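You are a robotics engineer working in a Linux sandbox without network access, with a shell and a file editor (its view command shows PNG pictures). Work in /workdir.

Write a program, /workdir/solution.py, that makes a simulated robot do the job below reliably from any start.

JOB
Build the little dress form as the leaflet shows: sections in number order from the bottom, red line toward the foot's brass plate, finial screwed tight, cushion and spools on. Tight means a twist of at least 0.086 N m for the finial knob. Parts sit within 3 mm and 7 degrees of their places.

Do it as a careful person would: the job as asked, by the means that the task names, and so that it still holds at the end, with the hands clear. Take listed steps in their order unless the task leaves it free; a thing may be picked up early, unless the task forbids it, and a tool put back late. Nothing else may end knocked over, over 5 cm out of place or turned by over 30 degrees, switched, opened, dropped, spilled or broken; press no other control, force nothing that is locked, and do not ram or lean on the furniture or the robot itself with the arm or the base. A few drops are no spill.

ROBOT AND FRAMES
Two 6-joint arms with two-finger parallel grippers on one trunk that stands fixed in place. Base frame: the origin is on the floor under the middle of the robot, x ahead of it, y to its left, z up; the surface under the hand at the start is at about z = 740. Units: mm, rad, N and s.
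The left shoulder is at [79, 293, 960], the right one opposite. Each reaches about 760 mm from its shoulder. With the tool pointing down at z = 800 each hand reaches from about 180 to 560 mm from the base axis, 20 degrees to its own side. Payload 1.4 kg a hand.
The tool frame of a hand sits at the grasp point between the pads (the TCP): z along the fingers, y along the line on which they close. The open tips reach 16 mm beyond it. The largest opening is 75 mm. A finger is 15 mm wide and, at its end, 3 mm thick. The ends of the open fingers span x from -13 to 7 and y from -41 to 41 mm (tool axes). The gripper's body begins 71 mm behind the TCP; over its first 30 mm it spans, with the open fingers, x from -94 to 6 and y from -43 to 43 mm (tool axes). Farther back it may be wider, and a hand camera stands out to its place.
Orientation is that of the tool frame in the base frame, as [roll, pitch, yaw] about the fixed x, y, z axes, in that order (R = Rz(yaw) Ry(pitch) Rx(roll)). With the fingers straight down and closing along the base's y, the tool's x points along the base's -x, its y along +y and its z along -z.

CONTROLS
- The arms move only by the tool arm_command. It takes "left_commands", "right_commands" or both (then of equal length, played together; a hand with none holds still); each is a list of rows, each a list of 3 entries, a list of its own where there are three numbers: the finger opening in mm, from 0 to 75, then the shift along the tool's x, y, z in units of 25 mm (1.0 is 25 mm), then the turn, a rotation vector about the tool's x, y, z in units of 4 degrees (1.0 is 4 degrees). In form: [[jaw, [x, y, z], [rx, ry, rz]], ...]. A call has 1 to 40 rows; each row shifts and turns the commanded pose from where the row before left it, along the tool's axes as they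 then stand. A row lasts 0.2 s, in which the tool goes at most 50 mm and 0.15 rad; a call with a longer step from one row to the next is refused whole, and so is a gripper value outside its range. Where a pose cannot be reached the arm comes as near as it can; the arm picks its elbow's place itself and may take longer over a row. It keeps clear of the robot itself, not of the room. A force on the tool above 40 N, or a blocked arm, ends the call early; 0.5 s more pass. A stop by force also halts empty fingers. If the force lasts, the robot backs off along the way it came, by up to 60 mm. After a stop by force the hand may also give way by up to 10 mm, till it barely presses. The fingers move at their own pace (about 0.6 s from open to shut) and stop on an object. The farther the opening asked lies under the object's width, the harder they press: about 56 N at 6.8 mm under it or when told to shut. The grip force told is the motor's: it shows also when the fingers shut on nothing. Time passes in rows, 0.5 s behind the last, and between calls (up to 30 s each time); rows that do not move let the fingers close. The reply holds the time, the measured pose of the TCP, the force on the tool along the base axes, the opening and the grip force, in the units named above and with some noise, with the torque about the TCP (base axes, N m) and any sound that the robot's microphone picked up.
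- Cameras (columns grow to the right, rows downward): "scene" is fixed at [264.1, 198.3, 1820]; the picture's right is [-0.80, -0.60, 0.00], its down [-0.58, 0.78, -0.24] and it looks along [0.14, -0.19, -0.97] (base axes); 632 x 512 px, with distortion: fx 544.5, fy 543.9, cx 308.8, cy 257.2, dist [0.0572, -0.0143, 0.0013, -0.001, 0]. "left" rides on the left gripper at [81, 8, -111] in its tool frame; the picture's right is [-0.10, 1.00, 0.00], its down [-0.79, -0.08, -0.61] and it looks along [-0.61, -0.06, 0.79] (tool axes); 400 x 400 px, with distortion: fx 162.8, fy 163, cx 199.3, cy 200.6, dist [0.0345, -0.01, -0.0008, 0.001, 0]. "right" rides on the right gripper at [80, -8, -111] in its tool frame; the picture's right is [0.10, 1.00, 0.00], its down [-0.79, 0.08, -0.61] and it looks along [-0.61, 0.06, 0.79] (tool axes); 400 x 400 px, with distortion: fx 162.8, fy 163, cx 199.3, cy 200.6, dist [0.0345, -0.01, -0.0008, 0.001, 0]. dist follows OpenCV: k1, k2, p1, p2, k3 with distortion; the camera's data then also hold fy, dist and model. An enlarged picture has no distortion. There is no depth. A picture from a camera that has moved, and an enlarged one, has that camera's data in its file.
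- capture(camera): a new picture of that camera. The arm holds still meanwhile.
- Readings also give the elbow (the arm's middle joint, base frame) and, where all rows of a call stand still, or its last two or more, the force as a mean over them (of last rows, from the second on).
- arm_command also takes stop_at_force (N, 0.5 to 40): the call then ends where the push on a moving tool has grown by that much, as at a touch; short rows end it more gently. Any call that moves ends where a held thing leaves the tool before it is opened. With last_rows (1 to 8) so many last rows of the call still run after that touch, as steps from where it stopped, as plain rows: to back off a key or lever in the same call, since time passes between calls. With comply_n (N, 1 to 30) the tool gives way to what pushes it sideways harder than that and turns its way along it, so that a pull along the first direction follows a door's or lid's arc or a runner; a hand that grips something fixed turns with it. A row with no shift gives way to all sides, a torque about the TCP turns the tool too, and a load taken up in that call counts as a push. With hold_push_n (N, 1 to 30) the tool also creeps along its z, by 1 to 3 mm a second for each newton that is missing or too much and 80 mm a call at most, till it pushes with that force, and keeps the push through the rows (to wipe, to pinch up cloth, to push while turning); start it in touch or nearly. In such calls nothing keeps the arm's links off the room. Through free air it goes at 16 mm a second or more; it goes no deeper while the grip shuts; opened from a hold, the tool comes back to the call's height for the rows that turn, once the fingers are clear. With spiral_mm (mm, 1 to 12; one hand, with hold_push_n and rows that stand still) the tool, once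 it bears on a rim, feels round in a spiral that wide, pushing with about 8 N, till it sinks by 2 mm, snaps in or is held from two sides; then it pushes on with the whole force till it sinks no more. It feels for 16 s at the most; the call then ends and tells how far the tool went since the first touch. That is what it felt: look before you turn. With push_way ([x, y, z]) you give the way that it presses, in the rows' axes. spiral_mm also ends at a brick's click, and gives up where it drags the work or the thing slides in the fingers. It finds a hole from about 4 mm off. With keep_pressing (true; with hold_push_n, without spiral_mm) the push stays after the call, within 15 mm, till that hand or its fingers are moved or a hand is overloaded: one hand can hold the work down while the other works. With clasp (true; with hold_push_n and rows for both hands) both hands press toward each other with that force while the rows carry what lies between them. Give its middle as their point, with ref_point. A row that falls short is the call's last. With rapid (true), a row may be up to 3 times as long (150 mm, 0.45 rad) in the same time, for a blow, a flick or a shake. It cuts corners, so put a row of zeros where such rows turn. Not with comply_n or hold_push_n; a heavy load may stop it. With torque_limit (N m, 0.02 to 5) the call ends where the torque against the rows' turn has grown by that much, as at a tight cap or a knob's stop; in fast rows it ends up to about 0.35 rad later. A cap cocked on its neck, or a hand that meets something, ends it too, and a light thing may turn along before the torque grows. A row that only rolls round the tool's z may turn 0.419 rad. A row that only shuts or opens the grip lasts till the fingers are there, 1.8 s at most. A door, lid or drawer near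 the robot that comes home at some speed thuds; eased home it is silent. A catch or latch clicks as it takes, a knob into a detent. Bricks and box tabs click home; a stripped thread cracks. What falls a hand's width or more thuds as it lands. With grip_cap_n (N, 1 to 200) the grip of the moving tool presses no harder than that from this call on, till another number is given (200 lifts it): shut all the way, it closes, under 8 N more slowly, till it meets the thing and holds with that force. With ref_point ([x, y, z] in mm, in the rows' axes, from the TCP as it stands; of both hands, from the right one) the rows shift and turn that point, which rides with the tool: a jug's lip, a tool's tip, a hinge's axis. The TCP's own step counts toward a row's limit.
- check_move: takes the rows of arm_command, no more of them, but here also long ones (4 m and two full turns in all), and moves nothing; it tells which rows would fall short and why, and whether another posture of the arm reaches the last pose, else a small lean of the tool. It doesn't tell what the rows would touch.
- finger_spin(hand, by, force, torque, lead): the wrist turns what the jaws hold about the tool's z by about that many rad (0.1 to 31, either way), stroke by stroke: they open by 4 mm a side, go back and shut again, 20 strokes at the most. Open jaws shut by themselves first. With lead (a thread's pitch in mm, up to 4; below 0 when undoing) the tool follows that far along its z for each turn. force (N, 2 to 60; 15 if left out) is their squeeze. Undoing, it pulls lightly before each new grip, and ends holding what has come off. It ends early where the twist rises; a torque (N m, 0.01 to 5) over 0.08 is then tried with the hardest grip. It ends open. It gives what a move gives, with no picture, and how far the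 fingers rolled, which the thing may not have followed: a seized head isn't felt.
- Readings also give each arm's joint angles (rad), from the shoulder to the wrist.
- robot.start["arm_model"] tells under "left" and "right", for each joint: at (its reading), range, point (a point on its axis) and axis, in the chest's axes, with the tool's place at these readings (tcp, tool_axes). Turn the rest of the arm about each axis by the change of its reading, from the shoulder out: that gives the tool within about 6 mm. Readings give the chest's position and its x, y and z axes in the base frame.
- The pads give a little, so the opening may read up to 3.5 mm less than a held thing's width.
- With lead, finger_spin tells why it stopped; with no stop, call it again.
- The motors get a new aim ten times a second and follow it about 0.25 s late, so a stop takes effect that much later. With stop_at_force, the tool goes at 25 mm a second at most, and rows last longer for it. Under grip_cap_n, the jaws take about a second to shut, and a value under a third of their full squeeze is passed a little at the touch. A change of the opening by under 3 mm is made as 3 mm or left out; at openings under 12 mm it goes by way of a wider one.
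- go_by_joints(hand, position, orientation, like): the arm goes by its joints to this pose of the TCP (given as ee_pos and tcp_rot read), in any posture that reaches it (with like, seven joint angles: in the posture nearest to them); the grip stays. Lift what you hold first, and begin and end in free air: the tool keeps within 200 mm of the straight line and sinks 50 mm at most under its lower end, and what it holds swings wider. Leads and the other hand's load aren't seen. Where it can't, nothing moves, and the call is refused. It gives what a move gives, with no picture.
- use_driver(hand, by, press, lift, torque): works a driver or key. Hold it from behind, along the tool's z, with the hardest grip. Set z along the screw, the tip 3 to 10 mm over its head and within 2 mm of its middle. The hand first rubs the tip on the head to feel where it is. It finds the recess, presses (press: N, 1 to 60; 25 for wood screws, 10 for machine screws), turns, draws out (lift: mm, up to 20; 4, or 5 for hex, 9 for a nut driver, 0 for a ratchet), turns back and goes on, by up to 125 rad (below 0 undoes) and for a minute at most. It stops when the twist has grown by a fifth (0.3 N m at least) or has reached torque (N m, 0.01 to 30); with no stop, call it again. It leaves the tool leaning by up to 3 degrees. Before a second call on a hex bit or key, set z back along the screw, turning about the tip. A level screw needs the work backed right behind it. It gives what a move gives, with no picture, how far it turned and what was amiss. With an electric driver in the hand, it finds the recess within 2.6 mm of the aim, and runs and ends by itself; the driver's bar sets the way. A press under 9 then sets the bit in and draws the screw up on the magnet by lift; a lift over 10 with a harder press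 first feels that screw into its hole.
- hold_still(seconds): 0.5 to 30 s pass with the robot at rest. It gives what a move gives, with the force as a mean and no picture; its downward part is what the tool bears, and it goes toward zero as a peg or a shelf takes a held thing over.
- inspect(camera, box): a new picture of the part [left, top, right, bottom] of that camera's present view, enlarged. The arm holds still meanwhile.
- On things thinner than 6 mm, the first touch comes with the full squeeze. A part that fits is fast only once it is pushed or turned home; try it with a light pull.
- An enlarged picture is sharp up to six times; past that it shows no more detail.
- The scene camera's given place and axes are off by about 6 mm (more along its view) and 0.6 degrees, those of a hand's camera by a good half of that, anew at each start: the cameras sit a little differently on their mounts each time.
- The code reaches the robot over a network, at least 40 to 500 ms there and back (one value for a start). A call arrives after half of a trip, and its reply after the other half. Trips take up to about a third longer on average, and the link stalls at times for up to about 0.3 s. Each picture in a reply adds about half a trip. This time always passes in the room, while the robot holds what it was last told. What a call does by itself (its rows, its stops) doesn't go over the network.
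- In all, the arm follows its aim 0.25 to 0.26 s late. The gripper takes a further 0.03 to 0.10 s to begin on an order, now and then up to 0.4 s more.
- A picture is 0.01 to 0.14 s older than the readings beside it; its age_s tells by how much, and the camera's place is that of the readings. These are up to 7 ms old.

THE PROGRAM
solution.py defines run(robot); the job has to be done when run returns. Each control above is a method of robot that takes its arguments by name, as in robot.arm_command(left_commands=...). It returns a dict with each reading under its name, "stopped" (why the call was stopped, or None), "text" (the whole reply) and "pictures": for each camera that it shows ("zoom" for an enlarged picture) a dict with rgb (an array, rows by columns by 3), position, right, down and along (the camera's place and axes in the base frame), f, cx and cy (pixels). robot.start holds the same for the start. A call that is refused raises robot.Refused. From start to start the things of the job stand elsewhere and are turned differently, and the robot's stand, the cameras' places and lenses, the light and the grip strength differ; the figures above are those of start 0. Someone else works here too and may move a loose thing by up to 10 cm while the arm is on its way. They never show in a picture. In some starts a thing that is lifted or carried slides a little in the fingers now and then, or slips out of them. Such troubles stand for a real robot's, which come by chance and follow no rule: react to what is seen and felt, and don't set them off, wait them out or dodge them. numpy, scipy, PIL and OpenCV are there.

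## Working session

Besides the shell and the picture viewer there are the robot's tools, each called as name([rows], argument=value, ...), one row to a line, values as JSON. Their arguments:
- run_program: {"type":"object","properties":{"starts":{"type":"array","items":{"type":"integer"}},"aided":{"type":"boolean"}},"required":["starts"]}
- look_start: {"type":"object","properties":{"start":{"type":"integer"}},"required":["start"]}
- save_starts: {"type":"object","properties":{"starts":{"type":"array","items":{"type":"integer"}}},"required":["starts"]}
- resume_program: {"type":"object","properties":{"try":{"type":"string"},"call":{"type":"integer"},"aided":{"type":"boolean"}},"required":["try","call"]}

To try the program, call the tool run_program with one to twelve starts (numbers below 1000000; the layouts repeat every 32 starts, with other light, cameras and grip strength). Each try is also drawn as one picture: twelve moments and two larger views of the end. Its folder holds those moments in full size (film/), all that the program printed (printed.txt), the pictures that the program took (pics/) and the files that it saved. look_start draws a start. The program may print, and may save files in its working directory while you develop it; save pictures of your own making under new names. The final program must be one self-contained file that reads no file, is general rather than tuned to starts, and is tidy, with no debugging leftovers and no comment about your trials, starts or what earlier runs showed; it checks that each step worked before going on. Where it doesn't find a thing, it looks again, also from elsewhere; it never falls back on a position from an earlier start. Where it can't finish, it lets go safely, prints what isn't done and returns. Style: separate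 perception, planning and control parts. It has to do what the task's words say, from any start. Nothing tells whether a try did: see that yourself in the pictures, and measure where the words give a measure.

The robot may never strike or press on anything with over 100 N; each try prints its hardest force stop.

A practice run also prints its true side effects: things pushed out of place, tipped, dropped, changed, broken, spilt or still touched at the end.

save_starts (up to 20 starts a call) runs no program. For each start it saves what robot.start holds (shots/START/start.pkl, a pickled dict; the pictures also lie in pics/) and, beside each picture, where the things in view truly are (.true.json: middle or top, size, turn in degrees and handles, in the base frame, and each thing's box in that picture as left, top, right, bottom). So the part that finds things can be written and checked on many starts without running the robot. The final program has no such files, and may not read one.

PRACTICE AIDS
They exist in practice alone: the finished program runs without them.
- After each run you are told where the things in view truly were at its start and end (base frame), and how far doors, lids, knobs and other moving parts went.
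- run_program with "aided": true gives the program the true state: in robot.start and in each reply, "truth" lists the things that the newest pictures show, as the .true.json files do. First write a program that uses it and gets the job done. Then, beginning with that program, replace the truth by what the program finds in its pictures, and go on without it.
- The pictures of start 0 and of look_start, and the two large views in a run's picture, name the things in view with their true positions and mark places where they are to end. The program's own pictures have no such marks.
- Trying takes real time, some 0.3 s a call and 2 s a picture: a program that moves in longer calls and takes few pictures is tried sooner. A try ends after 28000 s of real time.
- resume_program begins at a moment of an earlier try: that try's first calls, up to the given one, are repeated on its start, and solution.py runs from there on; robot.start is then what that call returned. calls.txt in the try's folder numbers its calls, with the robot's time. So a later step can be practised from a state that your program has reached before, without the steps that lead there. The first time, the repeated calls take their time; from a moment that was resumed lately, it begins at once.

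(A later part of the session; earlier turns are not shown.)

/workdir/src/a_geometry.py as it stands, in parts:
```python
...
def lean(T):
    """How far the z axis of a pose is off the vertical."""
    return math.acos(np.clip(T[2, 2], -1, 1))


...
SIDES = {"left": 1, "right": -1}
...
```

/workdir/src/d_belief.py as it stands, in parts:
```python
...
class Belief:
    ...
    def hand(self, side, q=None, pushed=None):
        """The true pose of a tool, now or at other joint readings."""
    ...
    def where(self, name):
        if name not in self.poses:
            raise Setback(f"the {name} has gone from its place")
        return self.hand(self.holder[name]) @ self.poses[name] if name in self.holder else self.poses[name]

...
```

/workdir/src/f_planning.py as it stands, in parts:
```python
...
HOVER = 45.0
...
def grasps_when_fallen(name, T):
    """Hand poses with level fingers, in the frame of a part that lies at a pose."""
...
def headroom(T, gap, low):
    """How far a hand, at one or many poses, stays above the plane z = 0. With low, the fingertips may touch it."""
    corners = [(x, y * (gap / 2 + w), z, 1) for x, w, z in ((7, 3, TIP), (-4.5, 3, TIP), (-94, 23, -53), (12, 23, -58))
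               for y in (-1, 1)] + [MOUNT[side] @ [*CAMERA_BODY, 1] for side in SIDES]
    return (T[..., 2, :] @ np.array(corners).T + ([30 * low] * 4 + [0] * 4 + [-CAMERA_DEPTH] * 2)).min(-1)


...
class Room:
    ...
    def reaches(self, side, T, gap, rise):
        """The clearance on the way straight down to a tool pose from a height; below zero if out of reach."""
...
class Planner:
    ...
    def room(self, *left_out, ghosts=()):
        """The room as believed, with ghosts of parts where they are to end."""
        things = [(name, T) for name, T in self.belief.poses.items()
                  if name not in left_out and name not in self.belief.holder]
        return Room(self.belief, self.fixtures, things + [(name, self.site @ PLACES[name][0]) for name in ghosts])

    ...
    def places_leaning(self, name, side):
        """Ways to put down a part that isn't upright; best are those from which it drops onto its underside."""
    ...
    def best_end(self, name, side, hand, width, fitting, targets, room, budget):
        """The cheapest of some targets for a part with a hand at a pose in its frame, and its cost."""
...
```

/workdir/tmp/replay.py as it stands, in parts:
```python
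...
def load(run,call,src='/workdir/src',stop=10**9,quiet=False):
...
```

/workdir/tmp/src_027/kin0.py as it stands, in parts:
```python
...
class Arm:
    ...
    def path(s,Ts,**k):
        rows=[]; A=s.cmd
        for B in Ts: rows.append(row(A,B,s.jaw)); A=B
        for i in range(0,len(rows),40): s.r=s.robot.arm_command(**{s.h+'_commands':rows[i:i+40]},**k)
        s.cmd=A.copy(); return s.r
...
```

```bash
cd /workdir && ls runs/028_start0/ck* runs/028_start2/ck* runs/028_start1/ck* | head -40; grep -hE "STATE|RESULT|SETBACK|plan .* lift|gripped|measure shoulder| at " runs/028_start1/log.txt | sed -E 's/ +/ /g; s/np.float64//g; s/array//g' | awk '/c232/,0' | cut -c1-150 | tail -n +14 | head -40
```

```text
runs/028_start0/ck_0132_find_pole.pkl
runs/028_start0/ck_0141_stage_pole.pkl
runs/028_start0/ck_0163_stage_pole.pkl
runs/028_start0/ck_0185_stage_pole.pkl
runs/028_start0/ck_0205_stage_pole.pkl
runs/028_start0/ck_0226_stage_pole.pkl
runs/028_start0/ck_0247_stage_pole.pkl
runs/028_start0/ck_0268_stage_pole.pkl
runs/028_start0/ck_0288_stage_pole.pkl
runs/028_start0/ck_0309_stage_pole.pkl
runs/028_start1/ck_0127_find_bluespool.pkl
runs/028_start1/ck_0143_stage_bluespool.pkl
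runs/028_start1/ck_0170_find_bluespool.pkl
runs/028_start1/ck_0181_stage_bluespool.pkl
runs/028_start1/ck_0203_find_bluespool.pkl
runs/028_start1/ck_0236_find_shoulder.pkl
runs/028_start1/ck_0266_stage_shoulder.pkl
runs/028_start1/ck_0280_stage_shoulder.pkl
runs/028_start1/ck_0289_stage_shoulder.pkl
runs/028_start1/ck_0306_stage_shoulder.pkl
runs/028_start1/ck_0316_stage_shoulder.pkl
runs/028_start1/ck_0333_stage_shoulder.pkl
runs/028_start1/ck_0347_stage_shoulder.pkl
runs/028_start1/ck_0357_stage_shoulder.pkl
runs/028_start1/ck_0367_stage_shoulder.pkl
runs/028_start2/ck_0123_find_hemboard.pkl
runs/028_start2/ck_0134_stage_hemboard.pkl
runs/028_start2/ck_0159_find_hemboard.pkl
runs/028_start2/ck_0197_stage_pole.pkl
runs/028_start2/ck_0220_stage_pole.pkl
runs/028_start2/ck_0242_stage_pole.pkl
runs/028_start2/ck_0262_find_pole.pkl
runs/028_start2/ck_0266_stage_pole.pkl
runs/028_start2/ck_0287_find_pole.pkl
runs/028_start2/ck_0291_stage_pole.pkl
runs/028_start2/ck_0311_find_pole.pkl
runs/028_start2/ck_0315_stage_pole.pkl
runs/028_start2/ck_0335_find_pole.pkl
runs/028_start2/ck_0339_stage_pole.pkl
runs/028_start2/ck_0360_find_pole.pkl
```

```bash
cd /workdir && cat > tmp/t9.py <<'E'
import sys; sys.path.insert(0,'/workdir/tmp')
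from replay import *
job,r,Z=load(sys.argv[1],int(sys.argv[2]),'/workdir/src',0,False)
from z_dev import *
np.set_printoptions(precision=2,suppress=True,linewidth=200)
P=job.planner; name=sys.argv[3]; now=job.belief.where(name); print(now[:3,3],now[:3,2]); room=P.room(name)
for side in SIDES:
    T=[t for t in sorted(P.places_leaning(name,side),key=lambda t:t[1]) if lean(t[0])<0.1]
    for g in grasps_when_fallen(name,now):
        H=now@g.hand; c=room.reaches(side,H,g.opening,HOVER)
        if c>3 and abs(g.hand[2,2])<0.6 or 0:
            hr=headroom(g.hand,g.width+12,True)
            if hr>-10: print(side,'tilt %.2f'%math.acos(-H[2,2]),'in part',g.hand[:3,3],'z',g.hand[:3,2],'x',g.hand[:3,0],'c %.1f'%c,'headroom %.1f'%hr,P.best_end(name,side,g.hand,g.width,False,T,room,math.inf)[1])
E
python3 tmp/t9.py 028/0 141 pole | head -30
```

```text
[377.59 467.19 752.37] [0.99 0.13 0.  ]
left tilt 0.20 in part [-1.46  8.33 68.29] z [ 0.17 -0.97 -0.2 ] x [-0.03  0.2  -0.98] c 14.0 headroom -8.0 inf
left tilt 0.20 in part [-2.15 12.27 68.29] z [ 0.17 -0.97 -0.2 ] x [-0.03  0.2  -0.98] c 13.3 headroom -8.0 inf
```

```bash
cd /workdir; ls; wc -l src/*.py; ls runs | tail -20; df -h /workdir | tail -1
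```

```text
pics
runs
shots
solution.py
src
start0
tmp
   166 src/a_geometry.py
   249 src/b_shapes.py
   246 src/c_vision.py
   166 src/d_belief.py
   264 src/e_eyes.py
   412 src/f_planning.py
   189 src/g_control.py
   253 src/h_handling.py
   248 src/i_building.py
   141 src/j_job.py
    71 src/kin0.py
    64 src/models0.py
   112 src/vis0.py
   123 src/z_dev.py
  2704 total
026_start14
026_start3
027_start32
027_start33
027_start34
027_start35
027_start36
027_start37
027_start39
027_start40
027_start44
027_start45
027_start46
027_start47
028_start0
028_start1
028_start2
028_start3
028_start4
028_start5
/dev/vda        252G  7.6G   74G  10% /
```

```bash
cd /workdir; cat src/a_geometry.py src/b_shapes.py
```

```text
"""Builds the little dress form with two soft arms and their wrist cameras.

Units are mm, rad and N. A pose is a 4 x 4 matrix; a twist is a shift followed by a rotation vector.
Each part has its origin in the middle of its underside, z up, and its front (red line, plate) at -y.
"""
import collections
import copy
import functools
import itertools
import math

import cv2
import numpy as np
from scipy import ndimage
from scipy.sparse.csgraph import dijkstra
from scipy.spatial import cKDTree
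from scipy.spatial.transform import Rotation

# ======================================================================================================
# Geometry and kinematics
# ======================================================================================================

TABLE = 740.0
UP = np.array([0.0, 0.0, 1.0])
norm = np.linalg.norm


def rx(a):
    c, s = math.cos(a), math.sin(a)
    return np.array([[1, 0, 0], [0, c, -s], [0, s, c]])


def ry(a):
    c, s = math.cos(a), math.sin(a)
    return np.array([[c, 0, s], [0, 1, 0], [-s, 0, c]])


def rz(a):
    c, s = math.cos(a), math.sin(a)
    return np.array([[c, -s, 0], [s, c, 0], [0, 0, 1]])


def pose(R=np.eye(3), p=(0, 0, 0)):
    T = np.eye(4)
    T[:3, :3], T[:3, 3] = R, p
    return T


def shift(x, y, z):
    return pose(p=(x, y, z))


def inv(T):
    return pose(T[:3, :3].T, -T[:3, :3].T @ T[:3, 3])


def carry(T, points):
    return np.asarray(points) @ T[:3, :3].T + T[:3, 3]


def nudge(t):
    """The pose of a twist."""
    return pose(cv2.Rodrigues(np.array(t[3:], float))[0], t[:3])


def twist(T):
    """The twist of a pose."""
    return np.concatenate([T[:3, 3], Rotation.from_matrix(T[:3, :3]).as_rotvec()])


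def adjoint(T):
    """Takes small twists from the frame T to its parent frame."""
    x, y, z = T[:3, 3]
    A = np.zeros((6, 6))
    A[:3, :3] = A[3:, 3:] = T[:3, :3]
    A[:3, 3:] = np.array([[0, -z, y], [z, 0, -x], [-y, x, 0]]) @ T[:3, :3]
    return A


def blend(A, B, share):
    """The pose that lies a share of the straight way from A to B."""
    return A @ nudge(twist(inv(A) @ B) * share)


def wrap(angle):
    return (angle + math.pi) % math.tau - math.pi


def heading(T):
    return math.atan2(T[1, 0], T[0, 0])


def lean(T):
    """How far the z axis of a pose is off the vertical."""
    return math.acos(np.clip(T[2, 2], -1, 1))


def standing(x, y, yaw=0.0):
    return pose(rz(yaw), (x, y, TABLE))


DOWN = np.diag([-1.0, 1.0, -1.0])


def tool(position, azimuth, tilt):
    """A hand whose fingers close level and point down, tilted forward along the azimuth."""
    return pose(rz(azimuth) @ ry(-tilt) @ DOWN, position)


SIDES = {"left": 1, "right": -1}
SHOULDER = {side: np.array([60.0, 300.0 * s, 960.0]) for side, s in SIDES.items()}
MOUNT = {side: pose(rz(math.pi / 2 + 0.0977 * s) @ rx(-0.659), (80.4, 7.87 * s, -110.8))
         for side, s in SIDES.items()}
UPPER_ARM, FOREARM, WRIST, HAND = 264.0, np.array([245.0, 0.0, 60.0]), 74.0, np.array([44.0, 0.0, 166.3])
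JOINT_LOW = np.array([-2.5, -1.536, -1.15, -3.107, -1.536, -2.059])
JOINT_HIGH = np.array([2.5, 2.059, 1.483, -0.035, 1.536, 2.059])
# The elbow's angle from which on an arm counts as stretched.
STRETCHED = -0.6
LINK_MASS = np.array([1.4, 1.0, 0.4, 0.4, 0.9])


def chain(side, q):
    """The tool's pose, and a point on each joint's axis and that axis."""
    turned = rz(q[0])
    shoulder = SHOULDER[side] + turned[:, 0] * 20
    elbow = shoulder + (turned @ ry(q[1]))[:, 2] * UPPER_ARM
    wrist = elbow + turned @ ry(q[1] + q[2]) @ FOREARM
    pitched = turned @ ry(q[1] + q[2] + q[3])
    knuckle = wrist - pitched[:, 2] * WRIST
    R = pitched @ rx(-q[4]) @ rz(-q[5]) @ DOWN
    points = np.array([SHOULDER[side], shoulder, elbow, wrist, knuckle, knuckle])
    axes = np.array([UP, turned[:, 1], turned[:, 1], turned[:, 1], -pitched[:, 0], R[:, 2]])
    return pose(R, knuckle + R @ HAND), points, axes


def forward(side, q):
    return chain(side, q)[0]


def joints(side, T):
    """The joint angles for a tool pose, and how far (rad) they stay inside their ranges."""
    knuckle = T[:3, 3] - T[:3, :3] @ HAND - SHOULDER[side]
    turn = math.atan2(knuckle[1], knuckle[0])
    M = rz(-turn) @ T[:3, :3] @ DOWN
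    pitch = math.atan2(M[0, 2], M[2, 2])
    out = math.hypot(knuckle[0], knuckle[1]) - 20 + WRIST * math.sin(pitch)
    high = knuckle[2] + WRIST * math.cos(pitch)
    forearm = math.hypot(FOREARM[0], FOREARM[2])
    cosine = (out ** 2 + high ** 2 - UPPER_ARM ** 2 - forearm ** 2) / (2 * UPPER_ARM * forearm)
    bend = math.acos(max(-1.0, min(1.0, cosine)))
    lift = math.atan2(out, high) - math.atan2(forearm * math.sin(bend), UPPER_ARM + forearm * math.cos(bend))
    elbow = bend - math.atan2(FOREARM[0], FOREARM[2])
    q = np.array([turn, lift, elbow, pitch - lift - elbow, math.asin(max(-1.0, min(1.0, M[1, 2]))),
                  math.atan2(-M[1, 0], M[1, 1])])
    return q, min((q - JOINT_LOW).min(), (JOINT_HIGH - q).min())


def gravity_torques(T, points, axes):
    """What the arm's own weight puts on each joint, in N m."""
    masses = np.array([(points[1] + points[2]) / 2, (points[2] + points[3]) / 2, points[3], points[4],
                       points[4] + T[:3, 2] * 55])
    torques = np.zeros(6)
    for joint, first in ((1, 0), (2, 1), (3, 3), (4, 4)):
        x, y, _ = LINK_MASS[first:] @ (masses[first:] - points[joint])
        torques[joint] = (axes[joint, 1] * x - axes[joint, 0] * y) * 0.00981
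    return torques
from a_geometry import *

# ======================================================================================================
# Models of the parts and of the hand
# ======================================================================================================

# Colour of each material next to the felt's: log brightness, log red/green, log blue/green.
COLOURS = {
    "felt": (0.0, 0.0, 0.0), "cork": (0.48, 0.56, -0.24), "linen": (0.5, 0.38, 0.07), "peg": (0.8, 0.41, -0.01),
    "red": (-0.21, 1.5, 0.07), "wood": (-0.19, 0.68, -0.12), "dark wood": (-0.52, 0.65, -0.21),
    "iron": (-0.42, 0.38, 0.17), "dark iron": (-1.0, 0.28, 0.15), "brass": (0.0, 0.65, -0.95),
    "steel": (0.0, 0.33, 0.1), "cream": (0.92, 0.37, 0.14), "velvet": (-0.09, 1.25, 0.26),
    "blue": (0.0, -0.08, 0.68), "yellow": (0.16, 0.5, -0.88), "hole": (-1.2, 0.4, 0.0),
    "gripper": (-0.7, 0.33, 0.2),
}
MATERIAL = {name: i for i, name in enumerate(COLOURS)}
PALETTE = np.array(list(COLOURS.values()))


def oval(half_width, front=None, back=None, power=2.0, corners=32):
    front = half_width if front is None else front
    back = front if back is None else back
    angle = np.arange(corners) * math.tau / corners
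    c, s = np.cos(angle), np.sin(angle)
    return np.column_stack([half_width * np.sign(c) * abs(c) ** (2 / power),
                            np.where(s < 0, front, back) * np.sign(s) * abs(s) ** (2 / power)])


def disc(radius, corners=24):
    return oval(radius, corners=corners)


def rectangle(x0, x1, y0, y1):
    return np.array([[x1, y1], [x0, y1], [x0, y0], [x1, y0]], float)


def square(half):
    return rectangle(-half, half, -half, half)


class Shape:
    """A coloured triangle mesh that knows which of its edges show in a picture."""

    def __init__(self, tolerance=0.35):
        """The real edges may lie off the model's by the tolerance."""
        self.vertices, self.faces, self.materials, self.edges, self.tolerance = [], [], [], [], tolerance

    def loft(self, rings, at=(0, 0), creased=False):
        """Adds a solid. A ring is (z, outline, material from there on, whether the ring is a sharp edge)."""
        n, first, face0 = len(rings[0][1]), len(self.vertices), len(self.faces)
        for z, outline, _, _ in rings:
            self.vertices += [(x, y, z) for x, y in outline + at]
        self.vertices += [(*(outline.mean(0) + at), z) for z, outline, _, _ in (rings[-1], rings[0])]
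        top, last = len(self.vertices) - 2, len(rings) - 1
        lid = face0 + 2 * n * last
        for k, (_, _, material, sharp) in enumerate(rings):
            for i in range(n):
                a, b = first + k * n + i, first + k * n + (i + 1) % n
                above = face0 + 2 * (k * n + i) if k < last else lid + i
                below = face0 + 2 * ((k - 1) * n + i) + 1 if k else lid + n + i
                self.edges.append((a, b, above, below, sharp))
                new = [(a, b, top)]
                if k < last:
                    new = [(a, b, b + n), (a, b + n, a + n)]
                    self.edges.append((a, a + n, above + 1, face0 + 2 * (k * n + (i - 1) % n), creased))
                self.faces += new
                self.materials += [MATERIAL[material]] * len(new)
        self.faces += [(first + (i + 1) % n, first + i, top + 1) for i in range(n)]
        self.materials += [MATERIAL[rings[0][2]]] * n
        return self

    def paint(self, corners, material):
        """Adds a flat mark."""
        n, first, face = len(corners), len(self.vertices), len(self.faces)
        self.vertices += corners
        self.faces += [(first, first + i, first + i + 1) for i in range(1, n - 1)]
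        self.materials += [MATERIAL[material]] * (n - 2)
        self.edges += [(first + i, first + (i + 1) % n, face, face, True) for i in range(n)]
        return self

    def finish(self):
        """Freezes the mesh and spreads points over it: few for rating colours, many for keeping clear of it."""
        self.vertices, self.faces = np.array(self.vertices, float), np.array(self.faces)
        self.materials, self.edges = np.array(self.materials), np.array(self.edges, int)
        a, b, c = self.vertices[self.faces].transpose(1, 0, 2)
        self.normals = np.cross(b - a, c - a)
        areas = norm(self.normals, axis=1) / 2
        self.normals /= 2 * areas[:, None] + 1e-12
        self.low, self.high = self.vertices.min(0), self.vertices.max(0)
        self.middle, self.height = np.array([0, 0, (self.low[2] + self.high[2]) / 2]), self.high[2]
        self.radius, self.size = norm(self.vertices[:, :2], axis=1).max(), norm(self.high - self.low)
        total = np.cumsum(areas * (self.materials != MATERIAL["hole"]))

        def scatter(count):
            face = np.searchsorted(total, (np.arange(count) + 0.5) / count * total[-1])
            u, v = (np.arange(count)[:, None] * [0.7548777, 0.5698403] % 1).T[:, :, None]
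            return a[face] + np.sqrt(u) * ((b - a)[face] * v + (c - a)[face] * (1 - v)), face

        self.patches, face = scatter(240)
        self.patch_normals, self.patch_materials = self.normals[face], self.materials[face]
        self.patch_area = total[-1] / 240
        self.skin = np.vstack([self.vertices, scatter(int(total[-1] / 30))[0]])
        self.centre = self.patches.mean(0)
        return self

    def resting(self, R):
        """The pose with a turn in which the shape lies on the plane z = 0, with its middle over the origin."""
        return pose(R, [*-(R @ self.middle)[:2], -(self.vertices @ R[2]).min()])


# Half width, front and back of the form at each joint between sections, and half way up each section.
SEAMS = [(43, 27, 29), (43.5, 27, 31), (41, 26, 29), (35, 24, 24), (31, 22, 20), (34, 25, 22), (38, 34, 24),
         (41, 26, 24)]
BELLIES = [(43.7, 27.3, 30.3), (42.6, 26.7, 30.3), (38.4, 25.3, 26.7), (33.4, 23.2, 22.2), (32.9, 23.7, 21.4),
           (36.3, 29.9, 23.5), (39.9, 30.4, 24.5)]
SECTION, PEG, PEGS = 21.0, 8.0, ((-16.0, 4.0), (16.0, 2.75))
PIN = 62.6


def contour(half_width, front, back):
    return oval(half_width, front, back, 2.37)


def with_mark(shape, z, front):
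    return shape.paint([(x, y - front, z + 0.02) for x, y in ((0, 0.6), (4, 7.1), (-4, 7.1))], "red")


def with_line(shape, *ridge):
    """Draws the red line up the front, through points (z, front)."""
    for low, high in zip(ridge, ridge[1:]):
        shape.paint([(x, -0.1 - front, z) for x, (z, front) in ((-0.9, low), (0.9, low), (0.9, high), (-0.9, high))], "red")
    return shape


def with_pegs(shape, z):
    for x, r in PEGS:
        shape.loft([(z, disc(r, 12), "linen", 0), (z + PEG - 1.35, disc(r, 12), "peg", 0),
                    (z + PEG, disc(r - 1.35, 12), "peg", 0)], (x, 0))
    return shape


def section_shape(number):
    shape = Shape().loft([(0, contour(*SEAMS[number - 1]), "linen", 1),
                          (SECTION / 2, contour(*BELLIES[number - 1]), "linen", 0),
                          (SECTION, contour(*SEAMS[number]), "cork", 1)])
    with_line(shape, (0, SEAMS[number - 1][1]), (SECTION / 2, BELLIES[number - 1][1]), (SECTION, SEAMS[number][1]))
    return with_mark(with_pegs(shape, SECTION), SECTION, SEAMS[number][1])


def board_shape():
    rim = np.array(SEAMS[0])
    shape = Shape().loft([(0, contour(*rim - 5.9), "dark wood", 1), (7, contour(*rim), "dark wood", 0),
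                          (18, contour(*rim), "wood", 1)])
    return with_mark(with_pegs(shape, 18), 18, rim[1])


def shoulder_shape():
    shape = Shape().loft([(0, contour(*SEAMS[7]), "linen", 1), (9, contour(43.5, 22.4, 23.1), "linen", 0),
                          (14.2, contour(35.6, 19.8, 21), "linen", 0), (21, contour(19, 16, 17), "cork", 1)])
    shape.loft([(21, disc(3, 12), "steel", 0), (46, disc(3, 12), "steel", 0), (46.8, disc(2, 12), "steel", 0)])
    return with_mark(with_line(shape, (0, SEAMS[7][1]), (9, 22.4), (14.2, 19.8), (21, 16)), 21, 16)


def neck_shape():
    return Shape().loft([(0, disc(15.5), "linen", 1), (18, disc(13), "cream", 1), (18, disc(3.7), "hole", 1),
                         (1, disc(3.7), "hole", 0)])


def spool_shape(thread):
    return Shape(0.55).loft([(0, disc(14.55), "linen", 1), (3, disc(14.4), thread, 1), (29, disc(14.4), "linen", 1),
                             (32, disc(14.55), "cream", 1), (32, disc(3.8), "hole", 1), (1, disc(3.8), "hole", 0)])


def finial_shape():
    ball = [(20 + 9 * math.sin(a), disc(9 * math.cos(a)), "wood", 0) for a in np.radians([-40, -15, 10, 35, 58, 80])]
    return Shape().loft([(0, disc(14), "dark wood", 1), (10, disc(14), "wood", 1), (13.4, disc(6.3), "wood", 0),
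                         *ball])


def cushion_shape():
    outside = [(10 + 10 * math.sin(a), disc(21.2 + 7.7 * math.cos(a)), "velvet", 0)
               for a in np.radians([-90, -55, -25, 0, 25, 55, 90])]
    return Shape(0.9).loft([*outside, (20, disc(14.9), "hole", 1), (0.1, disc(14.9), "felt", 0)])


def foot_shape():
    def plate(inset):
        return oval(86.7 - inset, 57.7 - inset, corners=48)

    shape = Shape().loft([(0, plate(0), "dark iron", 1), (8.25, plate(0), "iron", 0), (12, plate(4.8), "iron", 0)])
    shape.loft([(12, square(10), "dark iron", 1), (32, square(10), "iron", 1), (32, square(6.1), "dark iron", 1),
                (13, square(6.1), "dark iron", 0)])
    for x in (-PIN, PIN):
        shape.loft([(12, disc(2.55, 12), "steel", 0), (44.9, disc(2.55, 12), "cream", 0),
                    (46.4, disc(1.05, 12), "cream", 0)], (x, 0))
    return shape.paint([(x, y, 12.5) for x, y in rectangle(-20, 20, -50, -37.1)], "brass")


def pole_shape():
    turned = [(17.8, 12.45, "dark wood", 1), (22.6, 12.45, "wood", 0), (26.5, 9.0, "dark wood", 0),
              (38, 11.75, "dark wood", 0), (71.4, 9.9, "dark wood", 0), (75.4, 12.5, "dark wood", 0),
              (80, 12.5, "wood", 1)]
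    shape = Shape().loft([(0, square(5.7), "dark wood", 1), (17.8, square(5.7), "wood", 0)])
    shape.loft([(z, disc(r), material, sharp) for z, r, material, sharp in turned])
    return shape.loft([(80, square(5.7), "dark wood", 1), (92.7, square(5.7), "wood", 1)])


SECTIONS = [f"section {number}" for number in range(1, 8)]
SHAPES = {name: shape.finish() for name, shape in {
    "foot": foot_shape(), "blue spool": spool_shape("blue"), "cushion": cushion_shape(),
    "yellow spool": spool_shape("yellow"), "pole": pole_shape(), "hem board": board_shape(),
    **{name: section_shape(number + 1) for number, name in enumerate(SECTIONS)},
    "shoulder": shoulder_shape(), "neck": neck_shape(), "finial": finial_shape()}.items()}
ROUND = {"blue spool", "yellow spool", "cushion", "neck", "finial"}


def falls_of(name):
    """The poses, other than upright, in which a part can come to lie."""
    shape, either_way_up = SHAPES[name], name in ("blue spool", "yellow spool", "cushion", "pole")
    poses = [shape.resting(rx(angle)) for angle in np.radians(np.arange(0, 360, 3))]
    heights = np.array([carry(T, shape.centre)[2] for T in poses])
    stable = heights == ndimage.minimum_filter1d(heights, 9, mode="wrap")
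    last = 0 if name == "foot" else 40 if either_way_up else 60 if name in ROUND else 100
    return [poses[k] for k in np.flatnonzero(stable) if 20 <= k <= last]


FALLS = {name: falls_of(name) for name in SHAPES}

# A finger's cross sections: the tool's z, its back edge (x), and its inner and outer face (y) when shut.
FINGER = [(-62, -90, 3.8, 23), (-53, -90, 3.5, 23), (-44, -65.6, 2.7, 21.4), (-33, -48.2, 2.0, 16.6),
          (-20, -36.7, 1.3, 11.2), (-7, -25.2, 0.5, 6.7), (4, -15.4, 0, 5.0), (16, -4.5, 0, 2.7)]
FINGER_FRONT, TIP, WIDEST = 7.0, 16.0, 75.0


def add_finger(shape, sign, gap):
    def outline(back, inner, outer):
        return rectangle(back, FINGER_FRONT, *sorted((sign * (gap / 2 + inner), sign * (gap / 2 + outer))))

    return shape.loft([(z, outline(*rest), "gripper", 0) for z, *rest in FINGER])


@functools.lru_cache(None)
def finger_shapes(gap):
    return [add_finger(Shape(), sign, gap).finish() for sign in (1, -1)]


OPEN_FINGERS = add_finger(add_finger(Shape(), 1, WIDEST), -1, WIDEST).finish()
PALM = [Shape().loft([(z, outline, "gripper", 0) for z in span]).finish() for span, outline in (
    ((-101, -58), rectangle(-94, 12, -62, 62)), ((-160, -101), disc(36, 12) + [-44, 0]))]
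```

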